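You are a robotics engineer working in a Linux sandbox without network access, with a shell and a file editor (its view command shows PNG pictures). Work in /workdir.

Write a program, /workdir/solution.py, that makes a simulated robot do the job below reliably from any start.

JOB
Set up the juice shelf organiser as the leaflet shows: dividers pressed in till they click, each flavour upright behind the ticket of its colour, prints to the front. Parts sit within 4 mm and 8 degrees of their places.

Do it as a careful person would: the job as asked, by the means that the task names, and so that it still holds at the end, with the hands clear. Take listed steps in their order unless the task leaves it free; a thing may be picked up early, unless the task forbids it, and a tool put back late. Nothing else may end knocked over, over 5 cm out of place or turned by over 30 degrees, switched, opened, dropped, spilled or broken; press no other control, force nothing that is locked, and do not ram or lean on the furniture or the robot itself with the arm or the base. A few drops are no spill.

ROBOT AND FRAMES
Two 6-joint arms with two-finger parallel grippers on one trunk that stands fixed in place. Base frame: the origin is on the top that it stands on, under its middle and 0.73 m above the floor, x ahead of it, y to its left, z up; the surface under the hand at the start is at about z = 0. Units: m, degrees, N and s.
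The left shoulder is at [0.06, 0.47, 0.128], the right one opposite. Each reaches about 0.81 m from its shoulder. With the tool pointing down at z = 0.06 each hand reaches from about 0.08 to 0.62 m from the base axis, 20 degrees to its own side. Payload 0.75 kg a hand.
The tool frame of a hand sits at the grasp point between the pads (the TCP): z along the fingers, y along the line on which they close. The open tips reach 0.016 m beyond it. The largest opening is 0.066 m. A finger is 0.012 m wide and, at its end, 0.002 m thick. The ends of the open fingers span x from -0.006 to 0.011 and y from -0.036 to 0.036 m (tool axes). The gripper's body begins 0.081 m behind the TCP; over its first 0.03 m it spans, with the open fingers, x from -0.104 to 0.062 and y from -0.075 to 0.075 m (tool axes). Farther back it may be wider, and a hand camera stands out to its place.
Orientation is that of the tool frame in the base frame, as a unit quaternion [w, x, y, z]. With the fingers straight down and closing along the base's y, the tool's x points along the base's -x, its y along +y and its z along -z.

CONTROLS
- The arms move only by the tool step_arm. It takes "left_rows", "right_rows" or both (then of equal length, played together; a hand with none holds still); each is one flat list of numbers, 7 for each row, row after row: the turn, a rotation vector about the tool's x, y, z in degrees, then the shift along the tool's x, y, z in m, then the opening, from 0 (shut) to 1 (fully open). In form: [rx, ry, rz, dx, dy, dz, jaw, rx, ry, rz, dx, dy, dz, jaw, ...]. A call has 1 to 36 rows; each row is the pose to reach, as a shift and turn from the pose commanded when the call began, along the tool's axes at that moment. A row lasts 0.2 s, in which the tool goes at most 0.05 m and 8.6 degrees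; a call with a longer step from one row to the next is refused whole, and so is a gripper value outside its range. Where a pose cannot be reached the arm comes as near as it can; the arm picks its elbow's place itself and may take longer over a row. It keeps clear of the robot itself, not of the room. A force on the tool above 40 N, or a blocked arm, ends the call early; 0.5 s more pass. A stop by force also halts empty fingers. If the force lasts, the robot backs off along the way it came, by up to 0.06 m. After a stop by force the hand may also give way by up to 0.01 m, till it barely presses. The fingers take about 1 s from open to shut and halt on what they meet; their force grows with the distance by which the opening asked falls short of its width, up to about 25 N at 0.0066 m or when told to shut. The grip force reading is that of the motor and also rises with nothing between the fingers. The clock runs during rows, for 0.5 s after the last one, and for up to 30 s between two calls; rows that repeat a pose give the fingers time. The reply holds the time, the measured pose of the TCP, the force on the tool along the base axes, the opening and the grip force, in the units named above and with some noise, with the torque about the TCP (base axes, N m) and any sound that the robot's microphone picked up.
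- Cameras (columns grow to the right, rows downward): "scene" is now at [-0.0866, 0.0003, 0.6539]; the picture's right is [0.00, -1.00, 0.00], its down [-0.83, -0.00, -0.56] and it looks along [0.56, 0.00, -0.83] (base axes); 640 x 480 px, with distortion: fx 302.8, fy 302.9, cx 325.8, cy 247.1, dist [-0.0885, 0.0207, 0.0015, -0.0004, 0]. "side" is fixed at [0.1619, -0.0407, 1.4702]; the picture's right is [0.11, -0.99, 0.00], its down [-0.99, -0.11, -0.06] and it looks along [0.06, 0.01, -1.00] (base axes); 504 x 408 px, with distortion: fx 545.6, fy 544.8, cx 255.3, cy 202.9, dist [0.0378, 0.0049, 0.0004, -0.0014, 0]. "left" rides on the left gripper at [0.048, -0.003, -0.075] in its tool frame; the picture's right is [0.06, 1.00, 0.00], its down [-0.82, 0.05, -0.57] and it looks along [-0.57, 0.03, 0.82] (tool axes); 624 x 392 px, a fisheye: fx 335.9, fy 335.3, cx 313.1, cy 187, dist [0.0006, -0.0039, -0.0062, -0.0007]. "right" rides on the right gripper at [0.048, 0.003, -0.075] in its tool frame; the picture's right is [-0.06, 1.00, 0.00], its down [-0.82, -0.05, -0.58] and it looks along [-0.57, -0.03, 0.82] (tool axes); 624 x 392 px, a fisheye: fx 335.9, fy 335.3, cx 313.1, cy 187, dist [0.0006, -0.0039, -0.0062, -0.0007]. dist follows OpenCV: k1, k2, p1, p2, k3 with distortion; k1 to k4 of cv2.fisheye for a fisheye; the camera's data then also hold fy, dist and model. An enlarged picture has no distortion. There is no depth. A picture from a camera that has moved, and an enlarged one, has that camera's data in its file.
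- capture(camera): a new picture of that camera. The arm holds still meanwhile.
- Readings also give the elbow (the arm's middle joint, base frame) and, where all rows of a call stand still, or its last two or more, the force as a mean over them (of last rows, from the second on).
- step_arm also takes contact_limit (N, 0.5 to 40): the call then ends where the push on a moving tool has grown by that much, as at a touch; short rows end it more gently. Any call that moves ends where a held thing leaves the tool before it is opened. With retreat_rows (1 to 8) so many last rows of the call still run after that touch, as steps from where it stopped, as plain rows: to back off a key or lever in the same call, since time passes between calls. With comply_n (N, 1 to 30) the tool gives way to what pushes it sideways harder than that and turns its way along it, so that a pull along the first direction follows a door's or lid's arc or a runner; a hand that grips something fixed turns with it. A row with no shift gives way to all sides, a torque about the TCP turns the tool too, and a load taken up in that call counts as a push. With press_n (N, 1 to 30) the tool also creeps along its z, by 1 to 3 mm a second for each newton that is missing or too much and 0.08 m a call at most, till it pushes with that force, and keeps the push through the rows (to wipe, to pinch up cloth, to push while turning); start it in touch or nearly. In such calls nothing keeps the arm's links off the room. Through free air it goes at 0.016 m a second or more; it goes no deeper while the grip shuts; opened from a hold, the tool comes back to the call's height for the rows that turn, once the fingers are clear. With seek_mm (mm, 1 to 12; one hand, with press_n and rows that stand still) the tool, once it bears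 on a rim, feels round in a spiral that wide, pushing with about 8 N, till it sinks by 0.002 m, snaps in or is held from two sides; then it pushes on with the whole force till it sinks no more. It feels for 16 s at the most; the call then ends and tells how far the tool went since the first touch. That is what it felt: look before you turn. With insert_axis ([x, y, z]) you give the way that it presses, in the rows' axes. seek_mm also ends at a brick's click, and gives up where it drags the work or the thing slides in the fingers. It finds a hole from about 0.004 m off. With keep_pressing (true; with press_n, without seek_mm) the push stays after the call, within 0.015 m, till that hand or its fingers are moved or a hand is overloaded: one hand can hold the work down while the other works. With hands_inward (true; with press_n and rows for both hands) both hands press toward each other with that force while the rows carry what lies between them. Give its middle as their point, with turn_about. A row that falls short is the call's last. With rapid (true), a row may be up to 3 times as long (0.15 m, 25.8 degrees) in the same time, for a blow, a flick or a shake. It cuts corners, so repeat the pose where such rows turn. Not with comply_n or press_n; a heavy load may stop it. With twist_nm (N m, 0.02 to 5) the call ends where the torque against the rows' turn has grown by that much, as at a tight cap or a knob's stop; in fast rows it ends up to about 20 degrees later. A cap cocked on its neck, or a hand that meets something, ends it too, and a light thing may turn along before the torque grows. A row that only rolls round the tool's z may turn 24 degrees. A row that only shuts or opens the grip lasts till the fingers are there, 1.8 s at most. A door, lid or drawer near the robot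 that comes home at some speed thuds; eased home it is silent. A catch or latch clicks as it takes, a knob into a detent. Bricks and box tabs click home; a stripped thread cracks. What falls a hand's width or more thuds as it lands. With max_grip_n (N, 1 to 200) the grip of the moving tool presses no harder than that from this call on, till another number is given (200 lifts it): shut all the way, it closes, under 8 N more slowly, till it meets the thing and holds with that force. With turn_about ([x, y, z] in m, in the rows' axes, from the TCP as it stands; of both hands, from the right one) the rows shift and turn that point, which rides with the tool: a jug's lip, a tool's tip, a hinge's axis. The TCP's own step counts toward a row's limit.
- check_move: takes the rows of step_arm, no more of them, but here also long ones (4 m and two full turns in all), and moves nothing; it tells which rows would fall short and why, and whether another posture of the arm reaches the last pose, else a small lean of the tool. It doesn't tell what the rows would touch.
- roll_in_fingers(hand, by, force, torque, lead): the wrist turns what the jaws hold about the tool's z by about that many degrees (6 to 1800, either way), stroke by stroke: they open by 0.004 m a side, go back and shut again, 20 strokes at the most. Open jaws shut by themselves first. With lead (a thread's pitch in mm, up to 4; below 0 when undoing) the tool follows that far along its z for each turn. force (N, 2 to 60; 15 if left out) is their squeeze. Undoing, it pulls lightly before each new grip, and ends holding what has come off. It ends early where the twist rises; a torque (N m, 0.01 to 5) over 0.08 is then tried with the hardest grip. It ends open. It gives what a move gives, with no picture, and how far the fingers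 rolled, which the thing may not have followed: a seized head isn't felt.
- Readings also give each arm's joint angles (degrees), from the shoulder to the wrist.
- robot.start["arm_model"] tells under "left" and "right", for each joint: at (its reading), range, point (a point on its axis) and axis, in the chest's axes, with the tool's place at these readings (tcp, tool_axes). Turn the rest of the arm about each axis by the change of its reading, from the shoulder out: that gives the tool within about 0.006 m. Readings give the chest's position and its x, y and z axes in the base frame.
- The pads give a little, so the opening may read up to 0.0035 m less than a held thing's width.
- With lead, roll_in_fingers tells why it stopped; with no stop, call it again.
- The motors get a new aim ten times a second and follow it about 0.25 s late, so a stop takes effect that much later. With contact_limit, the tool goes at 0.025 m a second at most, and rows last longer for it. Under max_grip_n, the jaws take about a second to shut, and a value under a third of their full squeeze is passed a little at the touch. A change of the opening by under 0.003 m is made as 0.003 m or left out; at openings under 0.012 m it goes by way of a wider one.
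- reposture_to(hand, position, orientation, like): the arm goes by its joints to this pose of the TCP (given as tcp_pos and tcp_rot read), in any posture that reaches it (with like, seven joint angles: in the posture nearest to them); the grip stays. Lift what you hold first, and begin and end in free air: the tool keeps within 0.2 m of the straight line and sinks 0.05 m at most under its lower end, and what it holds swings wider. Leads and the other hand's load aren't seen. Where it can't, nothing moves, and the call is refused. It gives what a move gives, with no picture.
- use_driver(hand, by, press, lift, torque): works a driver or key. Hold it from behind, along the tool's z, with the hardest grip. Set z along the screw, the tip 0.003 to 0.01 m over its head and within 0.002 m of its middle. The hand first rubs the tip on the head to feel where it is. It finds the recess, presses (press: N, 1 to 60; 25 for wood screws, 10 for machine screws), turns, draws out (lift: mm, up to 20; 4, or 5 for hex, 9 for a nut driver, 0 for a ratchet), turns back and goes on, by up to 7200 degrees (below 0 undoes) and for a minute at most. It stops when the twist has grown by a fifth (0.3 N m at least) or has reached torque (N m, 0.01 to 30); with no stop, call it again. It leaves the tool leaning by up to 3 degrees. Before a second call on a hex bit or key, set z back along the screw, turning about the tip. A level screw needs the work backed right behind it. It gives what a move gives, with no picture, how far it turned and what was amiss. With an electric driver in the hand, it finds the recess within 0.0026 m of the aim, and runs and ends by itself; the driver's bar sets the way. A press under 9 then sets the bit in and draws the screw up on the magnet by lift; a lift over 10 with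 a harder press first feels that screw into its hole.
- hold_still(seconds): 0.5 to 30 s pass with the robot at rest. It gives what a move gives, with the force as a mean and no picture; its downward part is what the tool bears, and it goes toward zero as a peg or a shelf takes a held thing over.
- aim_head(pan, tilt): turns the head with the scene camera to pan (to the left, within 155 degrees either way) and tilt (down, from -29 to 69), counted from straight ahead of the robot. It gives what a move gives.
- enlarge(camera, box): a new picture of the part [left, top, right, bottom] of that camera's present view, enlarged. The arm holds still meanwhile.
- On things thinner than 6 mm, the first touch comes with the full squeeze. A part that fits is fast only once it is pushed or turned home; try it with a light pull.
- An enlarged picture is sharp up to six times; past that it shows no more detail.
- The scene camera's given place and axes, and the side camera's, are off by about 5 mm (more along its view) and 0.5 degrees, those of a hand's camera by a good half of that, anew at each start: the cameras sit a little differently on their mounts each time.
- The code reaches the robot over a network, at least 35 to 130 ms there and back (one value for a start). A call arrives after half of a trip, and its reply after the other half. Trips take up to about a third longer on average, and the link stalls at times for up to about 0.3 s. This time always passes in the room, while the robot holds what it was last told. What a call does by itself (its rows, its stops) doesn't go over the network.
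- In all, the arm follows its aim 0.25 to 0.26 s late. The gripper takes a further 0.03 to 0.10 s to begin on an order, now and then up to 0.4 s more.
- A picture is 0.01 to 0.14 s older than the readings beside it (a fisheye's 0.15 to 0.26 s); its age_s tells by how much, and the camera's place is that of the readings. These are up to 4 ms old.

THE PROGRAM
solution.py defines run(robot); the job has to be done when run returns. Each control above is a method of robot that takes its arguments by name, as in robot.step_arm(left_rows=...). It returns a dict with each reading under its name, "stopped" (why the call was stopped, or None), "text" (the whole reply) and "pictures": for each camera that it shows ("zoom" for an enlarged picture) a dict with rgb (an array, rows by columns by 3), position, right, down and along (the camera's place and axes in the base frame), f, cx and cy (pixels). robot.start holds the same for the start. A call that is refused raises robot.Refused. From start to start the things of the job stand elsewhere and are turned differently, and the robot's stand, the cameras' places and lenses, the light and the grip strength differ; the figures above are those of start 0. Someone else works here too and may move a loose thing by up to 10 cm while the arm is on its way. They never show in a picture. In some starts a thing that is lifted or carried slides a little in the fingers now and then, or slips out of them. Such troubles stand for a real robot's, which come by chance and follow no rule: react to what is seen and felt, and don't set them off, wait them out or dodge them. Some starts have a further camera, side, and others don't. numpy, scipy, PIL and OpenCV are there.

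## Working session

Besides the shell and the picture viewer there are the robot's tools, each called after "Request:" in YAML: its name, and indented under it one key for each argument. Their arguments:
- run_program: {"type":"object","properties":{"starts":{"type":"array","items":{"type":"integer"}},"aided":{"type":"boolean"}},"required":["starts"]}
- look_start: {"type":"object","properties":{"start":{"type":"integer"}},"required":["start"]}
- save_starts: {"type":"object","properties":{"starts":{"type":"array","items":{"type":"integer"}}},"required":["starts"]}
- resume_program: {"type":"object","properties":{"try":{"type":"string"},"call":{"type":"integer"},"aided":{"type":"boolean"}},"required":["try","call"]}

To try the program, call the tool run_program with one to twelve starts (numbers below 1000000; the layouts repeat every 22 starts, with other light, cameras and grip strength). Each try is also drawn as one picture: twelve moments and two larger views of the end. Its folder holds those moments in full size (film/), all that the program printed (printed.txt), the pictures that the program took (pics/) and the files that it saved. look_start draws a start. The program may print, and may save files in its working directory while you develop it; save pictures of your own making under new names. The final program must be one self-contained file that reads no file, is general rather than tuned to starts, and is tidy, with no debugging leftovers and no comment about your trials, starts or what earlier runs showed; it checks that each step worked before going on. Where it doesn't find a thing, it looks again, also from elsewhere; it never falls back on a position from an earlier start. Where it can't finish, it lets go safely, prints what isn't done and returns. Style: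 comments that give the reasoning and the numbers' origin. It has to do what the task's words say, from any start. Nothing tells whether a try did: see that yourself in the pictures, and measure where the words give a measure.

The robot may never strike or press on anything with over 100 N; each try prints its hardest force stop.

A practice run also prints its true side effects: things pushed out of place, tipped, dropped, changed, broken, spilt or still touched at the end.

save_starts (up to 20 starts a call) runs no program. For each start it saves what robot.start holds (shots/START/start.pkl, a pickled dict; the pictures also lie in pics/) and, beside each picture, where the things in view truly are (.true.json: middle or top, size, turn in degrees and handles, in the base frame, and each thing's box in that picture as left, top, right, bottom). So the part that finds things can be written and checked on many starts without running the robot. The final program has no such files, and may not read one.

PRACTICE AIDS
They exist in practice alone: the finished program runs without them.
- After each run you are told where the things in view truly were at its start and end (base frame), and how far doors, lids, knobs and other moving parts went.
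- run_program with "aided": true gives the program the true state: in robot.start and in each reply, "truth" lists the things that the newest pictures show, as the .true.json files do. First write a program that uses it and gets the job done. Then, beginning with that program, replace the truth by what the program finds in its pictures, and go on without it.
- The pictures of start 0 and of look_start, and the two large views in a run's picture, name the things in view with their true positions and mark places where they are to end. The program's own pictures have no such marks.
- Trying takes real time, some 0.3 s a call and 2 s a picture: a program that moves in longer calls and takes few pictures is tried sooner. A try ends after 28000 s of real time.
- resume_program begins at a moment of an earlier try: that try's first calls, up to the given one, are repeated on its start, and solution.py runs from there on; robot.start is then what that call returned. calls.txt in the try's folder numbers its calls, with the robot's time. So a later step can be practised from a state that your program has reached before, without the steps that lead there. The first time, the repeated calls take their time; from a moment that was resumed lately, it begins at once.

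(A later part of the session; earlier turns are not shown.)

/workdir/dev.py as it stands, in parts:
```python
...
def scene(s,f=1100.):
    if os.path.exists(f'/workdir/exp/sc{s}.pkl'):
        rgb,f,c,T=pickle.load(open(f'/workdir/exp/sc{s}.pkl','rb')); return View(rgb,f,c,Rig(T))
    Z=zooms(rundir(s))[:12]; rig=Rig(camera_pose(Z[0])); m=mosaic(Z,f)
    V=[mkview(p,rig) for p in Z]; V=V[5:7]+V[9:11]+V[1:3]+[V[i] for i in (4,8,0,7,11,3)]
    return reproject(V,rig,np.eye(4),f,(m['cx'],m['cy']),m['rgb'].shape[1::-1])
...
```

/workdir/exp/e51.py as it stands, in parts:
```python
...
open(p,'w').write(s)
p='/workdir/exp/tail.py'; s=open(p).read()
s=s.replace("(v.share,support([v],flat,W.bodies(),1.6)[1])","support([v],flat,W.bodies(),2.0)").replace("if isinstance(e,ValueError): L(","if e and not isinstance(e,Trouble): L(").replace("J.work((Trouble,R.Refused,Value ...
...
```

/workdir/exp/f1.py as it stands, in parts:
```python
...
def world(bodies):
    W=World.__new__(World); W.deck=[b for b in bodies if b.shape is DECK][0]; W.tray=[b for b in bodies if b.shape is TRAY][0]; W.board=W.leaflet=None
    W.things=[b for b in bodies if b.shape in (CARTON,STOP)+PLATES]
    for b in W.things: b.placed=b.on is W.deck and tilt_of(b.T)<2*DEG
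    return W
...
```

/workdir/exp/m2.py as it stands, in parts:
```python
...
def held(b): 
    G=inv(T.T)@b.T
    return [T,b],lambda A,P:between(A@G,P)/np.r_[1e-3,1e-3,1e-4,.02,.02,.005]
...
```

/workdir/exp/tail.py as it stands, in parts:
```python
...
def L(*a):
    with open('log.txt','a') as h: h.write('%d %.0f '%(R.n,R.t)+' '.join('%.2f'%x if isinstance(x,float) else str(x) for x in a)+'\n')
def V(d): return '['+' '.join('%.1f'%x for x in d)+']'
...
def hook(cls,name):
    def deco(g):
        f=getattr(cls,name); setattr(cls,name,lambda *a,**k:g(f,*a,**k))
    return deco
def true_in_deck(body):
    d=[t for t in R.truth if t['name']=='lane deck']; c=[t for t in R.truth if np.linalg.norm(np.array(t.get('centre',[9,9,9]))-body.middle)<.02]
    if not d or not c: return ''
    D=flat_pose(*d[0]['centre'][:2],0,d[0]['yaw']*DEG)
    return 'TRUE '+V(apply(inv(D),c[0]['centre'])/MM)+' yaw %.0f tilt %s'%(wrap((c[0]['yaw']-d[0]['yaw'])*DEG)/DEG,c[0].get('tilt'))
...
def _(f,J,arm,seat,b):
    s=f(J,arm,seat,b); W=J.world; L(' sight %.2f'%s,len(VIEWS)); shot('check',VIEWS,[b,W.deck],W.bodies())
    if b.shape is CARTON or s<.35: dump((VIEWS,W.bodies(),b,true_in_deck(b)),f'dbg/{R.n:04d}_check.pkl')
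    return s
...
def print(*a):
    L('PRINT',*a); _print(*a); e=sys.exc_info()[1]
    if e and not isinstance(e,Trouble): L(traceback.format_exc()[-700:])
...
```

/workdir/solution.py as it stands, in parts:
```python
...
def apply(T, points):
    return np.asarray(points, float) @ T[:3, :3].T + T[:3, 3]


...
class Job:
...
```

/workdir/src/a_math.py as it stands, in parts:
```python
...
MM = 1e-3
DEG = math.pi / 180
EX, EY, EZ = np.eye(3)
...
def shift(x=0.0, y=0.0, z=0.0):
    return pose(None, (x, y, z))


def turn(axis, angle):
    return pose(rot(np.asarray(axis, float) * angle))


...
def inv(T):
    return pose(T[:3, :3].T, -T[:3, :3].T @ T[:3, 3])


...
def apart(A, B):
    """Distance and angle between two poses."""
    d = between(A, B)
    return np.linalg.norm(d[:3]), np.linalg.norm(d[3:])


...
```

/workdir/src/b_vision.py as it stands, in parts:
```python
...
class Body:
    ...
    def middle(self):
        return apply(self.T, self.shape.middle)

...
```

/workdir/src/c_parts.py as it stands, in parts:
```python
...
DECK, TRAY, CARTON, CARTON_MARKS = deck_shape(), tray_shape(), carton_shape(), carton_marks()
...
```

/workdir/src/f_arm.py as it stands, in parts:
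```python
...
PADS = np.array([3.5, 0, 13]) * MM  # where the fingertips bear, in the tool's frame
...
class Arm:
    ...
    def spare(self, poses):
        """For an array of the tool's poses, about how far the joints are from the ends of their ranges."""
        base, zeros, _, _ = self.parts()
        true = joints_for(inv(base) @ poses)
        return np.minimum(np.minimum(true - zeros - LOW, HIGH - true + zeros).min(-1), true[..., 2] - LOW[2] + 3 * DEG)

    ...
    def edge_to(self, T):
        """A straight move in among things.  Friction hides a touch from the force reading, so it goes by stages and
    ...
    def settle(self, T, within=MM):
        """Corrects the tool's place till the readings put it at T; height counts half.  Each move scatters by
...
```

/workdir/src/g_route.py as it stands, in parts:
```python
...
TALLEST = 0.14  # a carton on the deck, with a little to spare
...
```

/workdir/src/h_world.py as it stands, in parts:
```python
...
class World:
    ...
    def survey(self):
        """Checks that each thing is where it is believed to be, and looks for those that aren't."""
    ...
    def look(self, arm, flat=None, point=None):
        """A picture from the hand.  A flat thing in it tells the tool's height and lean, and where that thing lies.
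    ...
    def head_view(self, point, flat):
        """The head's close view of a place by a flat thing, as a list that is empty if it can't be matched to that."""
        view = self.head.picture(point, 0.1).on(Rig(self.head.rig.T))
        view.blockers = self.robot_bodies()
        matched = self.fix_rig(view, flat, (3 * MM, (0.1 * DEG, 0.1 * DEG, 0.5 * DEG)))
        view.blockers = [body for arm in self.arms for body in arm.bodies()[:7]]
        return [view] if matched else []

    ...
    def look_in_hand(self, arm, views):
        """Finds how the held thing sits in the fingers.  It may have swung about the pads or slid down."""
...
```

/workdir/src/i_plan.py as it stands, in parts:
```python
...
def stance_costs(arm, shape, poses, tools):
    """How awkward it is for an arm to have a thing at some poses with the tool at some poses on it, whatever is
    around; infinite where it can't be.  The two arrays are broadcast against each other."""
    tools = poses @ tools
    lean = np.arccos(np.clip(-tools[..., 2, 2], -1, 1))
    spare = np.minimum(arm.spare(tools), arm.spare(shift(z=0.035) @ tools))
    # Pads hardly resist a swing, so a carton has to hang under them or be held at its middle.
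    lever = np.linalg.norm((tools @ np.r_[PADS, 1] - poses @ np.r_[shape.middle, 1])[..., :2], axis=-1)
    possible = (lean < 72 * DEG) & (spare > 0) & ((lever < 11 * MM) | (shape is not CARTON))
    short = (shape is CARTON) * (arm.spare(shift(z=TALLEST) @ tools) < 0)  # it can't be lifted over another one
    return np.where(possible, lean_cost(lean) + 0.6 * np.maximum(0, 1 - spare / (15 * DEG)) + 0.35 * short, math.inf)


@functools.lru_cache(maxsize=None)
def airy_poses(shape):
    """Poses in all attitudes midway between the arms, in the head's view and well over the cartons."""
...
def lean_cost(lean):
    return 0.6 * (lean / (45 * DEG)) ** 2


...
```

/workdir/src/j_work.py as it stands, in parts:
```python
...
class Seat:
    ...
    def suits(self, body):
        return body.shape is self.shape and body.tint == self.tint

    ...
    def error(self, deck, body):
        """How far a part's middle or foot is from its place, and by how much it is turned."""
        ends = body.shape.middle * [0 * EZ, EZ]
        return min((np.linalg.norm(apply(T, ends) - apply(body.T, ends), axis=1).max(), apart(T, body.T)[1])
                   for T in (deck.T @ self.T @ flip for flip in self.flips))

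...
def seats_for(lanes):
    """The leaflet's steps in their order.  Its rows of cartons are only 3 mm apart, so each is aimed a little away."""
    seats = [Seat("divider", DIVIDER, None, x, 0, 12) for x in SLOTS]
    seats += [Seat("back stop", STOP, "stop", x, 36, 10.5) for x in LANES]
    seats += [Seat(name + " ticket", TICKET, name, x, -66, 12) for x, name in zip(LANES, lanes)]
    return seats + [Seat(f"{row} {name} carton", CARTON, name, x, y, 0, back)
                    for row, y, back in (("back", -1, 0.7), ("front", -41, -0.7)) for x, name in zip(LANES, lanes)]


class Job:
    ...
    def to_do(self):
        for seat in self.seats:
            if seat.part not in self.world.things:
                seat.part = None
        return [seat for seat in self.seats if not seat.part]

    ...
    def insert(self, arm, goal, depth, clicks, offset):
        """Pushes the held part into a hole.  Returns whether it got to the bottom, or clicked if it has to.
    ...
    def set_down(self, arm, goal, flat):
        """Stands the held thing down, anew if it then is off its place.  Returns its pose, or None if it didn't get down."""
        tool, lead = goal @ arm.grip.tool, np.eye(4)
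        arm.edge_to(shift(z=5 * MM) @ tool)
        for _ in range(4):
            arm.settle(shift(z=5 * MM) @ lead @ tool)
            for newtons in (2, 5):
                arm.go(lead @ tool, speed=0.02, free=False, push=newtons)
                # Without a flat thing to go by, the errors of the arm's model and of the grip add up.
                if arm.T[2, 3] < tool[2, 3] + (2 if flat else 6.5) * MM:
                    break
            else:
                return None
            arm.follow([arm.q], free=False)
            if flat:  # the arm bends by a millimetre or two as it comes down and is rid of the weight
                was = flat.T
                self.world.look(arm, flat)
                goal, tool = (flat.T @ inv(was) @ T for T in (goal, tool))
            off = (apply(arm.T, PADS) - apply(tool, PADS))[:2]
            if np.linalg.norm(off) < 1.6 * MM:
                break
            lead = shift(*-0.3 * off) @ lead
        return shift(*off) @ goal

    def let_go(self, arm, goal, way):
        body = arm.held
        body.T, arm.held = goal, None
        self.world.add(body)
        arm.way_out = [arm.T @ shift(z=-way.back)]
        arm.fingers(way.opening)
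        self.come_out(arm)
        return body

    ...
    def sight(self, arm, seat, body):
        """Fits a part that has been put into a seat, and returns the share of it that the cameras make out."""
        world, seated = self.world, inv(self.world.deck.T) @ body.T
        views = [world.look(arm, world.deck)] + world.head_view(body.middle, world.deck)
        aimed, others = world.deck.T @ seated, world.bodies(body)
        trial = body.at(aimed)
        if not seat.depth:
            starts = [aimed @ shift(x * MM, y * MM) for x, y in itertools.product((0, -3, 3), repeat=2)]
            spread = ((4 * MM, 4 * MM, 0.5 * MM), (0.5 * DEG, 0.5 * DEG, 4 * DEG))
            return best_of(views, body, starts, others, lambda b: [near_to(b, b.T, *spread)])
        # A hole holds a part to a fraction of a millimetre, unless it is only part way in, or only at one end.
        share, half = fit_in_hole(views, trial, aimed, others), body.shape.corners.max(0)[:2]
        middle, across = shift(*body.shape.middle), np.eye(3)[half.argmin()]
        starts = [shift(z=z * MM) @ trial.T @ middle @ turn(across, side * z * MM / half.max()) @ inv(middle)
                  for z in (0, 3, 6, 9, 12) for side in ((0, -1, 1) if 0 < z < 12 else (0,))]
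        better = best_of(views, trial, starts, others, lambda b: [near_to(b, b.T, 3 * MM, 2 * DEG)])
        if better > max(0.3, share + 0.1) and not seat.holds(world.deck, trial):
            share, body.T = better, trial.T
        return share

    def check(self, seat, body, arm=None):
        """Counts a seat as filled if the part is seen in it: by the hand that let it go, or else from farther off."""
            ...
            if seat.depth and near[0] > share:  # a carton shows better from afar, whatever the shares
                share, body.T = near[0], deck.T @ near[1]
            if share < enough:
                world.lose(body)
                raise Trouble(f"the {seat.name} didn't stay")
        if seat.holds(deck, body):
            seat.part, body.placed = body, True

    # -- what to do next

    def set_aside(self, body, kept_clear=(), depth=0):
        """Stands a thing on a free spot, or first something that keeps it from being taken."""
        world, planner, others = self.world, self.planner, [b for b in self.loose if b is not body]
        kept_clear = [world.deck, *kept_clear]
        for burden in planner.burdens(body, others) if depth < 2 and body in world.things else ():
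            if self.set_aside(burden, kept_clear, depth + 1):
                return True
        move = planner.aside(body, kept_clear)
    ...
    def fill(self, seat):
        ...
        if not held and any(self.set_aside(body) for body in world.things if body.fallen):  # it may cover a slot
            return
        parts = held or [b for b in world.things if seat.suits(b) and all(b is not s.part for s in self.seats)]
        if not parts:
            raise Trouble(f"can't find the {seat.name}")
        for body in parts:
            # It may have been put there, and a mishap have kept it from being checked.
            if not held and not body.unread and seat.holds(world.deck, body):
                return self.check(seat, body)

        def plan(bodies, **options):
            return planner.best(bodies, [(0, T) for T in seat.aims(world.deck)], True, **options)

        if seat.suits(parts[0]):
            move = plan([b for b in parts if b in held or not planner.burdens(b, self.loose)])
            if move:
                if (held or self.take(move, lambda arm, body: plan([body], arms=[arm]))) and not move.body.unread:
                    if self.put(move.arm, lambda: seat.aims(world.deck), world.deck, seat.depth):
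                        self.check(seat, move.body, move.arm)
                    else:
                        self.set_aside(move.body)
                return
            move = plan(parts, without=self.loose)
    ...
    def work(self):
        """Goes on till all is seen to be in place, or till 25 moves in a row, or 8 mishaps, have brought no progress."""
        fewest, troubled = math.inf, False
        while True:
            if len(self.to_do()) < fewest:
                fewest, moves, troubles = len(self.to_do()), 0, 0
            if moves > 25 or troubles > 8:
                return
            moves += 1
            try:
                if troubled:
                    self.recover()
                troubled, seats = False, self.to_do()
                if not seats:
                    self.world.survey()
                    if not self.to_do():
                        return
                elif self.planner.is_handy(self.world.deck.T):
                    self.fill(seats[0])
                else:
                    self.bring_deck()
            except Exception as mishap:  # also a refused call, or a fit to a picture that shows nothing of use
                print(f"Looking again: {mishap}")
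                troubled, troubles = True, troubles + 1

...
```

```bash
cd /workdir && sed -n 95,292p src/h_world.py
```

```text
        self.missing.append(body)
        self.ghosts.append(body.at(body.T))

    def vacant_slots(self, shape, flat, others):
        """The poses in which a plate can stand in the tray or the deck."""
        if flat is self.tray:
            slots = [b.T for b in stock_on(flat.T) if b.shape is shape]
        else:
            xs, y = (LANES, -66) if shape is TICKET else (SLOTS, 0)
            slots = [flat.T @ shift(x * MM, y * MM, 4 * MM) for x in xs]
        return [T @ turn(EZ, a) for T in slots for a in (0, math.pi)
                if all(math.dist(apply(T, shape.middle), other.middle) > 0.015 for other in others if other.shape is shape)]

    def tray_slots(self, shape):
        return self.vacant_slots(shape, self.tray, self.things)

    # -- moving about

    def travel(self, arm, T):
        goal, opening = arm.joints(T), max(arm.opening, arm.jaw * FULL_OPENING)
        legs = goal is not None and self.space(arm).route(arm.q, goal, opening, arm.load)
        if not legs:
            raise Trouble(f"no clear way for the {arm.hand} hand")
        arm.local = np.eye(4) if apart(arm.T, T)[0] > 0.05 else arm.local
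        arm.follow(*legs)

    @staticmethod
    def parking(arm):
        """Out to the side, where the arm hides nothing of the table from the head."""
        return pointing_down(0.27, 0.48 * arm.side, 0.28)

    def park(self, arm):
        if apart(arm.T, self.parking(arm))[0] > 0.03:
            self.travel(arm, self.parking(arm))
        if not arm.in_step:
            arm.reposture(arm.q)

    # -- looking with the head

    def picture_table(self):
        for arm in self.arms:
            self.park(arm)
        self.table, self.ghosts = None, []
        self.table = self.head.whole_table()
        self.table.blockers, self.cloth = self.robot_bodies(), cloth_heights(self.table)
        return self.table

    def first_survey(self):
        view = self.picture_table()
        deck = find_deck(view)
        tray, board = find_tray_and_board(view, [deck[1]])
        if min(deck[0], tray[0]) < 0.45:
            raise Trouble("can't make out the deck and the tray")
        level_camera(view, [fit for fit in (deck, tray, board) if fit and fit[0] > 0.55])
        self.deck, self.tray, self.board = deck[1], Body(TRAY, tray[1].T, "tray"), board and board[1]
        self.leaflet = find_leaflet(view, self.flats)[1]
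        self.leaflet.margin = 3 * MM
        self.fixed.append(Body(WALL, level_part(self.leaflet.T), margin=0.01))
        for body in stock_on(self.tray.T):
            self.add(body)
            body.placed = True
        self.search(view)
        # A ticket's colour is in the band along its top; the leaflet's view from above shows each lane's.
        tickets = [body for body in self.things if body.shape is TICKET]
        bands = [patch_on(ticket.T, (-22, 22), -2.4, (33, 42)) for ticket in tickets]
        for ticket, name in zip(tickets, flavours_at(view, bands, self.things)):
            ticket.name, ticket.tint = name + " ticket", name
        panels = [patch_on(self.leaflet.T, (x - 7, x + 7), -0.5, (42, 68)) for x in (125, 151.5, 178)]
        self.lanes, self.before = flavours_at(view, panels, self.things), (view.rgb, small_things(view, self.things))
        view.made.clear()

    def search(self, view, mirages=()):
        """Looks for the things that are missing."""
        for body in [b for b in self.missing if b.shape in PLATES]:
            self.search_plate(view, body, self.bodies() + list(mirages))
        for shape in (CARTON, STOP):
            wanted = [body.tint for body in self.missing if body.shape is shape]
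            supports = self.bodies() if shape is STOP else self.flats
            for found in find_loose(view, shape, wanted, self.bodies() + list(mirages), supports):
                body = next(b for b in self.missing if b.shape is shape and b.tint == found.tint)
                self.missing.remove(body)
                body.T, body.doubtful = found.T, found.doubtful
                self.add(body)
                if shape is CARTON:
                    turn_dot_back(view, body, self.bodies())

    def search_plate(self, view, body, others):
        """Looks for a divider or ticket near where it was last: in the slots, or else lying or standing about."""
        trials = [Body(body.shape, T) for flat in (self.tray, self.deck) for T in self.vacant_slots(body.shape, flat, others)
                  if math.dist(T[:2, 3], body.T[:2, 3]) < 0.05 and apart(T, body.T)[1] < 90 * DEG]
        share, T = max([(fit_in_hole([view], trial, trial.T, others, 1.5 * MM), trial.T) for trial in trials] + [(0, None)],
                       key=lambda fit: fit[0])
        fallen = find_fallen(view, self.before, body, others) if share < 0.55 and view is self.table else None
        if fallen is not None or share > 0.35:
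            body.fallen = body.doubtful = fallen is not None
            body.T = fallen if body.fallen else T
            self.missing.remove(body)
            self.add(body)
            if body.shape is TICKET and body.fallen:
                body.unread = True
                read_ticket(view, body, others)

    def survey(self):
        """Checks that each thing is where it is believed to be, and looks for those that aren't."""
        view = self.picture_table()
        for flat in self.flats:
            others = self.bodies(flat)
            share, found, loose = best_fit(view, flat.shape, [flat.T], others, flat.name, (6, 4, 3, 3))
            if share < 0.6:
                others = [b for b in others if b.on is not flat]
                share, found, loose = max((share, found, loose), find_again(view, flat, others), key=lambda f: f[0])
            if share > 0.4:
                self.move_flat(flat, moved_for(view, found, loose.T))
        for body in list(self.things):
            trial, others = body.at(body.T), self.bodies(body)
            # In the deck, the head sees a ticket only edge on.
            if seen_share(view, body, others) > 0.35 and not (body.shape is TICKET and body.on is self.deck):
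                align([view], [trial], others, [trial], [near_to(trial, body.T, 2 * MM, 1.5 * DEG)], (6, 4, 3, 3), 250)
                if evidence([view], trial, others)[1] < 0.15:
                    self.lose(body)
        self.ghosts = []
        self.search(view, self.mirages)
        if not any(body.shape in PLATES and (body.fallen or body in self.missing) for body in self.things + self.missing):
            self.before = view.rgb, small_things(view, self.things)
        view.made.clear()
        self.hunt()

    def confirm(self):
        """Takes a closer look at the doubtful things, and gives up those that it doesn't bear out."""
        for body in [body for body in self.things if body.doubtful]:
            arm, body.doubtful = self.stand_off_from(body), False
            if not (arm and self.look_at(arm, body)):
                self.lose(body, mirage=True)

    def hunt(self):
        """Looks with the hands' cameras for what the head hasn't found, first where things hide the top from it."""
        spots = np.array([(x, y, 0.02) for x in np.arange(0.05, 0.66, 0.02) for y in np.arange(-0.6, 0.61, 0.02)])
        worth = 0.1 + hidden(spots, self.head.rig.T[:3, 3], self.bodies())
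        worth *= ~hidden(spots, 5 * EZ, [b for b in self.bodies() + self.robot_bodies() if b.shape is not TRAY])
        worth *= apply(inv(self.leaflet.T), spots)[:, 1] < 0
        for body in (b for b in self.missing if b.T is not None):
            worth += 1.0 * (np.linalg.norm(spots[:, :2] - body.middle[:2], axis=1) < 0.1)
        near = np.array([np.linalg.norm(spots - spot, axis=1) < 0.09 for spot in spots])
        for _ in range(14):
            self.confirm()
            if not self.missing:
                return
            k = (near @ worth).argmax()
            worth[near[k]] *= 0.3
            arm = self.stand_off(spots[near[k]], EZ)
            if arm:
                view = self.look(arm)
                self.search(view)
                worth[view.shows(view.project(spots), 30) & ~hidden(spots, view.T[:3, 3], self.bodies() + view.blockers)] *= 0.1
        self.mirages = []

    # -- looking with a hand

    def stand_off(self, points, normals, arms=None):
        """Takes a free hand to where its camera sees most of some points on faces, and returns that arm, or None."""
        options = []
        for arm in arms or [arm for arm in self.arms if not arm.held]:
            for q in self.viewpoints(arm, points.mean(0), 8, -0.2):
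                eye = (arm.tool_at(q) @ arm.fisheye_mount)[:3, 3]
                facing = np.maximum(0, (normals * unit(eye - points)).sum(1)) * ~hidden(points, eye, self.bodies())
                options.append((facing.sum() / math.dist(eye, points.mean(0)), arm, q))
        if not options:
            return None
        _, arm, q = max(options, key=lambda option: option[0])
        self.park(self.other(arm))
        self.travel(arm, arm.tool_at(q))
        return arm

    def stand_off_from(self, body, arms=None):
        return self.stand_off(apply(body.T, body.shape.skin[:, :3]), body.shape.skin[:, 3:] @ body.T[:3, :3].T, arms)

    def fix_rig(self, view, flat, spread):
        """Fits the camera's pose to a flat thing and what is placed on it.  Returns whether it could."""
        others, guess = self.bodies(), view.rig.T
        seen = [flat] + [b for b in self.things if b.on is flat and b.placed]

        def tried(T):
            view.rig.T = T
            align([view], seen, others, [view.rig], [near_to(view.rig, guess, *spread)], (8, 5, 3, 3), 400)
            shares, counts = np.transpose([support([view], body, others, 2.0) for body in seen])
            # Many edges run alike, so that a far match has to be a much better one.
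            moved = math.dist(*(apply(inv(P), flat.middle) for P in (guess, view.rig.T)))
            return shares @ counts / (counts.sum() + 10) - min(0.2, moved / 0.1), view.rig.T

        found = [tried(guess)]
        if found[0][0] < 0.75:
            view.rig.T = guess
            cameras = slide(view, seen, others, 70, np.radians([-2, 0, 2]), (0.98, 1, 1.02), 4)
            found += [tried(camera @ inv(view.mount)) for camera in cameras]
        share, T = max(found, key=lambda f: f[0])
        view.rig.T = T if share > 0.55 else guess
        return share > 0.55
```

```bash
cd /workdir && sed -n 322,367p src/h_world.py; sed -n 140,240p src/i_plan.py
```

```text
    def look_at(self, arm, body):
        """Finds a thing's pose from close by, before the hand goes for it.  Returns whether it was there."""
        slotted = body.on and in_slot(body)
        view = self.look(arm, body.on if slotted or body.on is self.deck else None, body.middle)
        was, others = body.T, self.bodies(body)
        if body.fallen:
            found = find_fallen(self.table, self.before, body, others, view)
            self.table.made.clear()
            body.T, share = (was, 0) if found is None else (found, 1)
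        else:
            share = fit_in_hole([view], body, was, others) if slotted else self.refit(view, body)
        if body.shape is STOP and (share < 0.55 or tilt_of(body.T) > 5 * DEG):
            # From the head, a black thing's attitudes are easily taken for each other.
            unseen = covered(view, view.blockers + [b for b in others if b.tint])
            fits = fit_near(view, STOP, "stop", view.project(apply(was, STOP.middle)), others, others, unseen)
            _, share, trial = max(fits + [(*settle_fit([view], body, others, others, (3,)), body)], key=lambda f: f[0])
            # Some cameras show black as grey, and then only the edges speak for it.
            share, body.T = max(share, evidence([view], Body(STOP, trial.T), others)[1]), trial.T
        if share < 0.3:
            body.T = was
        elif body.shape is CARTON:
            turn_dot_back(view, body, others)
        elif body.unread:
            read_ticket(view, body, others)
        return share >= 0.3

    def refit(self, view, body):
        """Fits a loose thing that is within 2 cm or so of its believed pose."""
        was, others = body.T, self.bodies(body)

        def fit(starts, tilt):
            return best_of([view], body, starts, others, lambda b: [
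                near_to(b, b.T, 10 * MM, (tilt * DEG, tilt * DEG, 6 * DEG)), rests(b, others, 1.5 * MM)])

        reach = min(150, 0.025 * view.f / np.linalg.norm(body.middle - view.T[:3, 3]))
        cameras = slide(view, [body], others, reach, np.radians([-6, -3, 0, 3, 6]), (0.94, 0.97, 1, 1.03, 1.06), 4)
        starts = [was] + [view.T @ inv(camera) @ was for camera in cameras]
        top = body.shape.corners.max(0) * EZ
        if body.shape is CARTON and tilt_of(was) < 6 * DEG:  # from above, little shows of whether it stands straight
            share = fit([flat_pose(*apply(T, top) - top, yaw_of(T)) for T in starts], 0.5)
            if share > 0.55:
                return share
        share = fit(starts, 6)
        tipped = [nudge(body.T, np.r_[0, 0, 0, s * axis * 4 * DEG]) for axis in body.T[:3, :2].T for s in (-1, 1)]
        return fit([body.T] + [shift(*apply(body.T, top) - apply(T, top)) @ T for T in tipped], 6) if share < 0.6 else share

        """The cost of getting to a thing.  A cloth gives way to the hand, but may then get between the fingers."""
        return way.cost + 100 * self.world.depth_in_cloth(hand_bodies(body.T @ grip.tool, way.opening))

    def meets_cloth(self, move):
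        return bool(move and move.access) and self.toll(move.body, move.grip, move.access) > move.access.cost + 0.5

    def best(self, bodies, goals, final, arms=None, without=()):
        """The best Move of one of the bodies to one of the goals (cost, pose), or None."""
        extras, poses = np.array([cost for cost, _ in goals]), np.reshape([T for _, T in goals], (-1, 4, 4))
        takes = []
        for arm, body in itertools.product(arms or self.world.arms, bodies if goals else ()):
            choices = [grip for grip in ([arm.grip] if arm.held else grips(body.shape)) if grip.final or not final]
            if not choices or arm.held is not body and (arm.held or body not in self.world.things):
                continue
            tools, costs = np.array([grip.tool for grip in choices]), np.zeros(len(choices))
            if not arm.held:
                # Of equal grips, that is better which the hand is already turned for.
                turned = np.arccos(np.clip((np.sum(arm.T[:3, :3] * (body.T @ tools)[:, :3, :3], (1, 2)) - 1) / 2, -1, 1))
                costs = (stance_costs(arm, body.shape, body.T, tools) + 0.3 * np.minimum(1, turned / (30 * DEG)) +
                         [grip.cost + self.failures[body, id(grip)] for grip in choices])
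            space = self.world.own_space(arm, body, *without)
            takes += [(costs[k] + extras + stance_costs(arm, body.shape, poses, tools[k]), space, body, choices[k])
                      for k in np.flatnonzero(costs < math.inf)]
        best, tried = Move(math.inf, *[None] * 5), 0
        for costs, space, body, grip in sorted(takes, key=lambda take: take[0].min()):
            if costs.min() >= best.cost or tried > 50:
                break
            way = None if space.arm.held else access(space, body, grip, body.T, TAKING)
            if way or space.arm.held:
                # The thing may turn out to sit otherwise in the fingers, for which some reach is kept in hand.
                costs, tried, reserve = costs + (self.toll(body, grip, way) if way else 0), tried + 1, 7 * MM if way else 0
                for k in np.argsort(costs)[:12 if way else None]:
                    there = costs[k] < best.cost and access(space, body, grip, poses[k], LEAVING, reserve)
                    if there and costs[k] + there.cost < best.cost:
                        best = Move(costs[k] + there.cost, space.arm, body, grip, poses[k], way)
        return best if best.arm else None

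    def free_poses(self, body, ups, kept_clear):
        """Poses of a thing, each with a cost, that have room around them and lie wholly on the top or on one plate."""
        world, taken = self.world, np.uint8(self.world.cloth > 0)
        pedestals = [arm.bodies()[0] for arm in world.arms]
        for other in world.bodies(body) + world.fixed + pedestals + self.used_spots[body] + list(kept_clear):
            for k, solid in enumerate(other.shape.solids):
                hull = cv2.convexHull(np.round(cells_at(apply(other.T, solid.core))).astype(np.int32))
                if k == 0 and other in (world.tray, world.board):
                    cv2.polylines(taken, [hull], True, 1)
                else:
                    cv2.fillConvexPoly(taken, hull, 1)
        distances = cv2.distanceTransform(1 - taken, cv2.DIST_L2, 5) * CELL

        def room(points):
            return lookup(distances, cells_at(points)).min()

        # Both arms work well within these bounds.
        spots = sorted((15 * max(0, 0.08 - room((x, y))) + 1.5 * math.dist((x, y), body.middle[:2]), x, y)
                       for x, y in itertools.product(np.arange(0.12, 0.47, 0.01), np.arange(-0.38, 0.385, 0.01))
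                       if room((x, y)) > 0.032 and
                       0.2 < min(math.dist((x, y), arm.shoulder[:2, 3]) for arm in world.arms) < 0.5)
        chosen, poses = [], []
        for cost, x, y in spots:
            if len(chosen) < 10 and all(math.dist((x, y), other) > 0.06 for other in chosen):
                chosen.append((x, y))
                for R in turns_about_z(ups, 30):
                    place = np.array([x, y, level_at((x, y), world.flats) - (body.shape.rim @ R[2]).min()])
                    T = pose(R, place - R @ body.shape.middle * [1, 1, 0])
                    moved = apart(T, body.T)[0] > 0.02 or apart(T, body.T)[1] > 20 * DEG
                    if moved and room(apply(T, body.shape.rim[::5])) > 0.01:
                        poses.append((cost, T))
        return poses

    def raising_costs(self, body, poses):
        """How awkward it would be to stand a thing up again if it lay at each of some poses."""
        handy = [grip for grip in grips(body.shape) if grip.tool[2, 2] < -0.6]
        tools, spaces = np.array([grip.tool for grip in handy]), [self.world.own_space(arm, body) for arm in self.world.arms]
        own = [grip.cost + lean_cost(math.acos(min(1, -grip.tool[2, 2]))) for grip in handy]
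        for T in poses:
            costs = np.array([own + stance_costs(space.arm, body.shape, T, tools) for space in spaces])
            costs[:, np.abs(tools[:, :3, 1] @ T[2, :3]) > 0.3] = math.inf  # one finger would have to get under it
            best = zip(*np.unravel_index(np.argsort(costs, axis=None)[:4], costs.shape))
            yield next((costs[a, k] for a, k in best if costs[a, k] < 2.5 and all(
                spaces[a].hand_gap(T @ tools[k] @ shift(z=-back), handy[k].width + 0.012) > 2 * MM
                for back in (0, 0.05))), math.inf)

    def aside(self, body, kept_clear=(), without=(), arms=None):
        """A Move that stands a thing on a free spot, or failing that, lays it down so that it can be stood up.
        A plate can stand only in a slot; one that has fallen is just lifted, in any grip that can be had."""
        if body.fallen:
            return self.best([body], [(0, shift(z=0.06) @ body.T)], False, arms, without)
        if body.shape in PLATES:
            return self.best([body], [(0, T) for T in self.world.tray_slots(body.shape)], True, arms, without)
        move = self.best([body], self.free_poses(body, [EZ], kept_clear), False, arms, without)
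        if move and not self.meets_cloth(move):
            return move
        goals = self.free_poses(body, face_ups(body.shape), kept_clear)
        costs = self.raising_costs(body, [T for _, T in goals])
        laid = self.best([body], [(a + b, T) for (a, T), b in zip(goals, costs) if b < math.inf], False, arms, without)
        return min(filter(None, (move, laid)), key=lambda move: move.cost, default=None)

    def pull(self, body, arms=None):
        """A Move that pulls a lying carton out by one end, for when the hand can't get at its middle, or None.
        That end is raised by 12 mm, to clear the board's edge, and the other end trails."""
```

```bash
cd /workdir && grep -n "^def best_of" -A16 src/*.py | cut -d- -f3- ; grep -n "^def apart" -A6 src/a_math.py; grep -n "def burdens" -A7 src/i_plan.py; python3 - <<'E'
import sys; sys.path.insert(0,'/workdir/exp'); from ed import *
sub('j_work','(("back", -1, 0.7), ("front", -41, -0.7))','(("back", -1, 0.6), ("front", -41, -0.3))')
sub('j_work','''        tool, lead = goal @ arm.grip.tool, np.eye(4)
        arm.edge_to(shift(z=5 * MM) @ tool)
''','''        tool, lead = goal @ arm.grip.tool, np.eye(4)
        if flat and (inv(flat.T) @ goal)[1, 3] < -0.02:
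            # In the front row, the foot passes 4 mm behind the ticket's top edge, 34 mm up, and would ride over
            # that at a touch.  So it is swung 2 mm back, where it can only slide down the other carton's face.
            over = goal @ shift(0, 2 * MM, 40 * MM) @ turn(EX, 1.3 * DEG) @ arm.grip.tool
            arm.edge_to(over)
            arm.settle(over)
        arm.edge_to(shift(z=5 * MM) @ tool)
''')
sub('j_work','''                was = flat.T
                self.world.look(arm, flat)
                goal, tool =''','''                was = flat.T
                if self.has_swung(arm, self.world.look(arm, flat)):
                    return None
                goal, tool =''')
sub('j_work','''    def let_go(self''','''    def has_swung(self, arm, view):
        """Whether the held thing has caught on something and turned in the pads.  Lifted, it will swing back."""
        grip = arm.grip
        self.world.look_in_hand(arm, [view])
        seen, arm.grip = arm.grip, grip
        return apart(seen.tool, grip.tool)[1] > 8 * DEG

    def let_go(self''')
sub('j_work','''        views = [world.look(arm, world.deck)] + world.head_view(body.middle, world.deck)
        aimed, others''','''        views = ([world.look(arm, world.deck)] if arm else []) + world.head_view(body.middle, world.deck)
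        if not views:
            return 0
        aimed, others''')
sub('j_work','''    # -- what to do next
''','''    def inspect(self):
        """Has the head measure each carton again, since later moves may have pushed it.  A hand checks any in doubt."""
        for seat in self.seats[-6:]:
            body = seat.part
            if self.sight(None, seat, body) < 0.3 or seat.error(self.world.deck, body)[0] > 3.5 * MM:
                seat.part = None
                self.check(seat, body)

    # -- what to do next
''')
sub('j_work','''                return self.check(seat, body)

        def plan(''','''                return self.check(seat, body)
        for later in self.seats[self.seats.index(seat):] if seat.shape is CARTON and not held else ():
            if later.part and seat.suits(later.part):  # the front carton has to come out for the back one
                body, later.part = later.part, None
                return self.set_aside(body)

        def plan(''')
sub('j_work','''                    self.world.survey()
                    if not self.to_do():
                        return
''','''                    self.world.survey()
                    if not self.to_do():
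                        self.inspect()
                    if not self.to_do():
                        return
''')
sub('i_plan','''    # Pads hardly resist a swing, so a carton has to hang under them or be held at its middle.
    lever = np.linalg.norm((tools @ np.r_[PADS, 1] - poses @ np.r_[shape.middle, 1])[..., :2], axis=-1)
    possible = (lean < 72 * DEG) & (spare > 0) & ((lever < 11 * MM) | (shape is not CARTON))
    short = (shape is CARTON) * (arm.spare(shift(z=TALLEST) @ tools) < 0)  # it can't be lifted over another one
    return np.where(possible, lean_cost(lean) + 0.6 * np.maximum(0, 1 - spare / (15 * DEG)) + 0.35 * short, math.inf)
''','''    # Pads hardly resist a swing, so a carton has to hang under them or be held at its middle.
    # At a pinch, one that leans by up to 40 degrees is taken by its head, and then swings towards upright.
    lever = tools @ np.r_[PADS, 1] - poses @ np.r_[shape.middle, 1]
    swings = (shape is CARTON) & (np.linalg.norm(lever[..., :2], axis=-1) > 11 * MM)
    possible = (lean < 72 * DEG) & (spare > 0) & (~swings | (lever[..., 2] > 30 * MM))
    short = (shape is CARTON) * (arm.spare(shift(z=TALLEST) @ tools) < 0)  # it can't be lifted over another one
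    costs = lean_cost(lean) + 0.6 * np.maximum(0, 1 - spare / (15 * DEG)) + 0.35 * short + 1.5 * swings
    return np.where(possible, costs, math.inf)
''')
E
cat exp/hooks.py | cut -c1-200 | head -30; grep -n "def undump" -A8 dev.py exp/hooks.py | cut -c1-200 | head -12
```

```text
src/d_find.py:554:def best_of(views, body, starts, others, beliefs, reaches=(10, 6, 4, 3, 3)):
    """Fits a body's edges from each of some poses, and leaves it at the best fit, whose share is returned.
    Its tint isn't used: close up, faces mirror what is around them."""
    others, found = [b for b in others if b is not body], []
    for T in starts:
        trial = Body(body.shape, T)
        held_to = beliefs(trial)
        align(views, [trial], others, [trial], held_to, reaches, most=250)
        total, share = evidence(views, trial, others)
        doubt = sum(np.sum(errors(trial.T) ** 2) for _, errors in held_to)
        found.append((total - 1.5 * MM * doubt, share, trial.T))
    _, share, body.T = max(found, key=lambda f: f[0])
    return share


def in_slot(body):
    return body.shape in PLATES and not body.fallen
85:def apart(A, B):
86-    """Distance and angle between two poses."""
87-    d = between(A, B)
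88-    return np.linalg.norm(d[:3]), np.linalg.norm(d[3:])
89-
90-
91-def level_part(T):
301:    def burdens(self, body, loose):
302-        """The loose things that lie or lean on a body."""
303-        touching = Pieces([b for b in loose if b is not body]).near([body], 3 * MM)
304-        return [b for b in touching if unsteadiness(b, [f for f in self.world.flats if f is not body]) > 2 * MM]
305-
306-    # -- the deck
307-
308-    def ticket_reach(self, T):
# ---- dev only: pickling of shapes and views
import pickle,os,sys,time,traceback
_SH={k:v for k,v in list(globals().items()) if isinstance(v,Shape)}; _SH.update({'F-1':FINGERS[-1],'F1':FINGERS[1]})
class Pk(pickle.Pickler):
    def persistent_id(s,o):
        if isinstance(o,Shape): return next(('S',k) for k,v in _SH.items() if v is o)
        if type(o).__name__=='Proxy': return ('R',0)
        if isinstance(o,type) and o.__name__ in globals() and globals()[o.__name__] is o and o.__module__ not in('builtins','collections','numpy'): return ('C',o.__name__)
class Upk(pickle.Unpickler):
    robot=None
    def persistent_load(s,p): return _SH[p[1]] if p[0]=='S' else globals()[p[1]] if p[0]=='C' else s.robot
def _vstate(v): return dict(v.__dict__,made={})
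View.__getstate__=_vstate
def dump(o,f):
    with open(f,'wb') as h: Pk(h).dump(o)
def undump(f,robot=None):
    u=Upk(open(f,'rb')); u.robot=robot; o=u.load()
    for a in getattr(getattr(o,'world',None),'arms',[]):
        if not hasattr(a,'guard'): a.guard=Body(GUARD,shift(*a.shoulder[:2,3]))
    w=getattr(o,'world',None)
    if w is not None and not hasattr(w,'cloth'): w.cloth=cloth_heights(w.table) if w.table else np.zeros((288,160))
    return o
def overlay(view,bodies,others,s=1.0):
    im=cv2.resize((255*(view.rgb/255.)**.6).astype(np.uint8)[:,:,::-1].copy(),None,fx=s,fy=s,interpolation=cv2.INTER_CUBIC)
    for b in bodies:
        l=Outline(view,b,others,gap=4,most=3000)
        if len(l):
            for uv,k in zip(l.uv,l.met()): cv2.circle(im,tuple(int(round(x*16)) for x in ((uv+.5)*s-.5)),14,(0,255,0) if k>.4 else (0,0,255),-1,cv2.LINE_AA,4)
    return im
exp/hooks.py:16:def undump(f,robot=None):
exp/hooks.py-17-    u=Upk(open(f,'rb')); u.robot=robot; o=u.load()
exp/hooks.py-18-    for a in getattr(getattr(o,'world',None),'arms',[]):
exp/hooks.py-19-        if not hasattr(a,'guard'): a.guard=Body(GUARD,shift(*a.shoulder[:2,3]))
exp/hooks.py-20-    w=getattr(o,'world',None)
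exp/hooks.py-21-    if w is not None and not hasattr(w,'cloth'): w.cloth=cloth_heights(w.table) if w.table else np.zeros((288,160))
exp/hooks.py-22-    return o
exp/hooks.py-23-def overlay(view,bodies,others,s=1.0):
exp/hooks.py-24-    im=cv2.resize((255*(view.rgb/255.)**.6).astype(np.uint8)[:,:,::-1].copy(),None,fx=s,fy=s,interpolation=cv2.INTER_CUBIC)
```

```bash
cd /workdir && cat > exp/force.py <<'E'
FORCED=collections.Counter()
@hook(Job,'set_down')
def _(f,J,arm,goal,flat):
    t=arm.held.tint
    if flat and (inv(flat.T)@goal)[1,3]<-.02 and t in('guava','litchi') and not FORCED[t]:
        FORCED[t]=1; L('FORCING',t); hs=Job.has_swung
        if t=='litchi': Job.has_swung=lambda *a:False
        try: return f(J,arm,goal@shift(y=-8*MM),flat)
        finally: Job.has_swung=hs
    return f(J,arm,goal,flat)
@hook(Job,'inspect')
def _(f,J):
    L('INSPECT')
    if not FORCED['i']: FORCED['i']=1; J.seats[-5].T=shift(x=4.5*MM)@J.seats[-5].T
    return f(J)
E
python3 - <<'E'
s=open('/workdir/exp/tail.py').read()
s=s.replace("L(' sight %.2f'%s,len(VIEWS))","L(' sight %.2f'%s,len(VIEWS),*(() if arm else ('HEAD',V(apply(inv(W.deck.T),b.middle)/MM),true_in_deck(b))))")
open('/workdir/exp/tail.py','w').write(s)
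E
./mk 3000 runs/041_start99/snap/512.pkl && cat exp/force.py >> solution.py
```

```text
(no output)
```

Request:
resume_program:
  try: "041_start99"
  call: 512
  aided: true

```text
start 99: the program ran to its end; ended at 1947 s after 344 calls; force stops 0; side effects: none; picture: runs/045_start99/film.png
truly, at the start (base frame, m): lane deck middle [0.287, -0.06, 0.008], turned 84.0 degrees; back stop middle [0.372, 0.258, 0.045], turned 32.0 degrees; back stop middle [0.495, 0.201, 0.018], turned 118.0 degrees; back stop middle [0.274, 0.258, 0.045], turned -51.0 degrees; guava shelf ticket middle [0.215, 0.23, 0.031], turned -90.0 degrees; litchi shelf ticket middle [0.215, 0.38, 0.031], turned -90.0 degrees; orange shelf ticket middle [0.215, 0.305, 0.031], turned -90.0 degrees; guava drink carton middle [0.107, -0.24, 0.06], turned 10.0 degrees; litchi drink carton middle [0.209, -0.379, 0.068], turned 3.0 degrees; orange drink carton middle [0.255, -0.315, 0.068], turned 43.0 degrees; guava drink carton middle [0.297, -0.554, 0.028], turned 92.0 degrees; litchi drink carton middle [0.425, -0.233, 0.068], turned 117.0 degrees; orange drink carton middle [0.422, -0.347, 0.068], turned -151.0 degrees; lane divider middle [0.385, 0.41, 0.034], turned -90.0 degrees; lane divider middle [0.385, 0.374, 0.034], turned -90.0 degrees; lane divider middle [0.385, 0.338, 0.034], turned -90.0 degrees
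truly, at the end (base frame, m): lane deck middle [0.226, -0.016, 0.008], turned 170.0 degrees; back stop middle [0.219, -0.051, 0.042], turned 170.0 degrees; back stop middle [0.154, -0.039, 0.042], turned 170.0 degrees; back stop middle [0.283, -0.068, 0.044], turned 170.0 degrees; guava shelf ticket middle [0.303, 0.039, 0.027], turned 170.0 degrees; litchi shelf ticket middle [0.237, 0.049, 0.027], turned 170.0 degrees; orange shelf ticket middle [0.172, 0.061, 0.027], turned 170.0 degrees; guava drink carton middle [0.286, -0.041, 0.078], turned 170.0 degrees; litchi drink carton middle [0.209, -0.379, 0.068], turned 3.0 degrees; orange drink carton middle [0.162, -0.002, 0.076], turned 170.0 degrees; guava drink carton middle [0.297, 0.006, 0.099], turned 170.0 degrees; litchi drink carton middle [0.226, -0.017, 0.076], turned 168.0 degrees; orange drink carton middle [0.422, -0.347, 0.068], turned -151.0 degrees; lane divider middle [0.128, 0.001, 0.03], turned 170.0 degrees; lane divider middle [0.193, -0.01, 0.03], turned 170.0 degrees; lane divider middle [0.258, -0.022, 0.03], turned 170.0 degrees
Looking again: the front guava carton didn't stay
Looking again: can't find the divider
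Looking again: can't find the divider
Looking again: can't find the divider
Looking again: can't find the divider
Looking again: can't find the divider
Looking again: no way to take the divider
Looking again: no way to take the divider
Looking again: no way to take the divider
Not done: ['divider', 'front guava carton', 'front litchi carton', 'front orange carton']
calls 856 robot 1943 s wall 808 s mem 742 MB
```

```bash
cd /workdir && sed 's/ yaw / y/' runs/045_start99/log.txt | cut -c1-175 | awk '$1>=523' | head -48; ./py - <<'E'
import cv2,glob,numpy as np
fs=[f for f in sorted(glob.glob('runs/045_start99/dbg/05[3-7]*.jpg')) if 'hand' in f or 'survey' in f]; print([f[-16:] for f in fs])
ims=[cv2.resize(cv2.imread(f),(400,400)) for f in fs if 'hand' in f][:3]
s=cv2.imread([f for f in fs if 'survey' in f][0]); h,w=s.shape[:2]; ims.append(cv2.resize(s[int(.25*h):int(.85*h),int(.38*w):int(.65*w)],(400,400)))
cv2.imwrite('v/a.jpg',np.hstack(ims))
E
```

```text
524 1181  gripped 44.2 [-0.1 -0.0 -1.1 -0.0 -0.2 -0.2]
526 1191     step foot [-64.4 -60.5 72.1] swing 0.2 [-64.4 -60.3 132.1] TRUE [-64.0 -63.1 134.0] y0 tilt 1
527 1191  look deck [0.3 0.8 0.0 0.0 0.0 0.1] local [0.5 0.5 0.2 0.1 -0.2 0.0] sup 0.44 429
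528 1191  in_hand guava carton [0.8 -0.2 0.0 -0.4 -0.5 0.1] share 0.57 views 2 open 44.2 [-65.3 -63.1 132.4] TRUE [-65.0 -63.2 134.0] y0 tilt 1
529 1194     step foot [-66.8 -42.6 60.8] swing -0.8 [-67.1 -43.4 120.8] TRUE [-67.1 -45.3 123.0] y0 tilt 2
530 1196     step foot [-65.5 -42.2 67.5] swing -0.2 [-65.6 -42.4 127.5] TRUE [-65.3 -44.0 130.0] y-1 tilt 1
531 1198     step foot [-66.2 -41.3 68.7] swing -0.1 [-66.4 -41.4 128.7] TRUE [-66.5 -43.2 131.0] y-1 tilt 1
531 1198 FORCING guava
532 1200     step foot [-65.0 -44.6 68.1] swing 0.0 [-65.0 -44.6 128.1] TRUE [-64.8 -47.0 130.0] y-1 tilt 1
533 1202     step foot [-65.4 -47.5 58.1] swing -1.1 [-65.3 -48.6 118.1] TRUE [-65.3 -50.1 120.0] y0 tilt 2
534 1204     step foot [-66.8 -49.0 56.6] swing -1.1 [-66.7 -50.2 116.6] TRUE [-65.9 -52.2 119.0] y-1 tilt 2
535 1206     step foot [-66.1 -47.8 55.0] swing -1.4 [-66.1 -49.3 115.0] TRUE [-66.1 -51.3 117.0] y-1 tilt 2
536 1209     step foot [-67.2 -50.4 47.1] swing -0.4 [-67.1 -50.8 107.1] TRUE [-66.6 -54.4 110.0] y0 tilt 1
537 1211     step foot [-67.7 -51.8 42.9] swing 0.7 [-67.3 -51.1 102.9] TRUE [-66.6 -54.4 109.0] y0 tilt 4
538 1213     step foot [-66.5 -46.8 32.5] swing -0.7 [-66.4 -47.6 92.5] TRUE [-66.1 -51.3 108.0] y-1 tilt 7
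539 1215     step foot [-67.4 -52.4 23.9] swing 0.6 [-67.1 -51.8 83.9] 
540 1217     step foot [-66.4 -47.6 18.5] swing -0.5 [-66.3 -48.1 78.5] 
541 1219     step foot [-66.1 -49.8 19.7] swing -0.1 [-66.1 -49.9 79.7] 
542 1222     step foot [-65.3 -48.3 14.7] swing -0.1 [-65.4 -48.5 74.7] 
542 1222    f 2 [0.7 1.4 -1.3 0.1 -0.1 -0.2] [6.1 9.5 6.7]
543 1224     step foot [-65.5 -47.6 14.3] swing -0.2 [-65.7 -47.9 74.3] 
544 1224  look deck [-0.0 0.4 0.0 0.0 0.0 0.1] local [0.1 0.1 -0.3 0.0 -0.0 0.0] sup 0.53 363
544 1224  in_hand guava carton [0.0 0.0 0.0 0.0 0.0 0.0] share 0.00 views 1 open 44.2 [-65.8 -49.7 74.9] 
544 1224  lower guava carton True [300.1 26.4 16.0] lean 9 [0.1 0.7 -1.1 0.3 0.1 -0.2] [-65.8 -49.7 74.9] 
547 1229  look deck [0.3 0.1 0.0 0.0 0.0 0.0] local [-0.1 0.4 -0.2 0.1 0.0 0.0] sup 0.83 299
548 1229  sight 0.03 2
551 1243  look deck [-1.7 0.9 0.0 0.0 0.0 0.3] local [0.6 0.7 0.6 0.2 -0.1 -0.1] sup 0.88 188
552 1243  sight 0.01 2
552 1243  check front guava carton False 9.0 mm 1.0 deg [-66.8 -49.8 75.9] 
552 1243 PRINT Looking again: the front guava carton didn't stay
552 1243 -- snap
565 1251  search [('guava carton', '[311.0 12.3 76.9]', '29', '0.74'), ('divider', '[346.4 -7.7 28.1]', '114', '0.28'), ('back stop', '[269.5 -86.3 30.6]', '101', '0.41'), ('g
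567 1273  look_at divider [0.0 0.0 0.0 0.0 0.0 0.0] share -0.55
569 1281  look deck [-0.8 -0.9 0.0 0.0 0.0 -0.3] local [-0.2 -1.0 0.2 -0.2 0.1 0.0] sup 0.79 228
569 1281  look_at back stop [-2.1 7.8 -14.3 -10.8 5.2 -17.2] share 0.34
572 1290  search [] 1
575 1297  search [] 1
577 1305  search [] 1
580 1313  search [] 1
583 1322  search [] 1
586 1333  search [] 1
588 1340  search [] 1
591 1349  search [] 1
594 1356  search [] 1
597 1363  search [] 1
600 1371  search [] 1
602 1375  search [] 1
605 1382  search [] 1
['g/0544_hand0.jpg']Traceback (most recent call last):
  File "<stdin>", line 4, in <module>
IndexError: list index out of range
```

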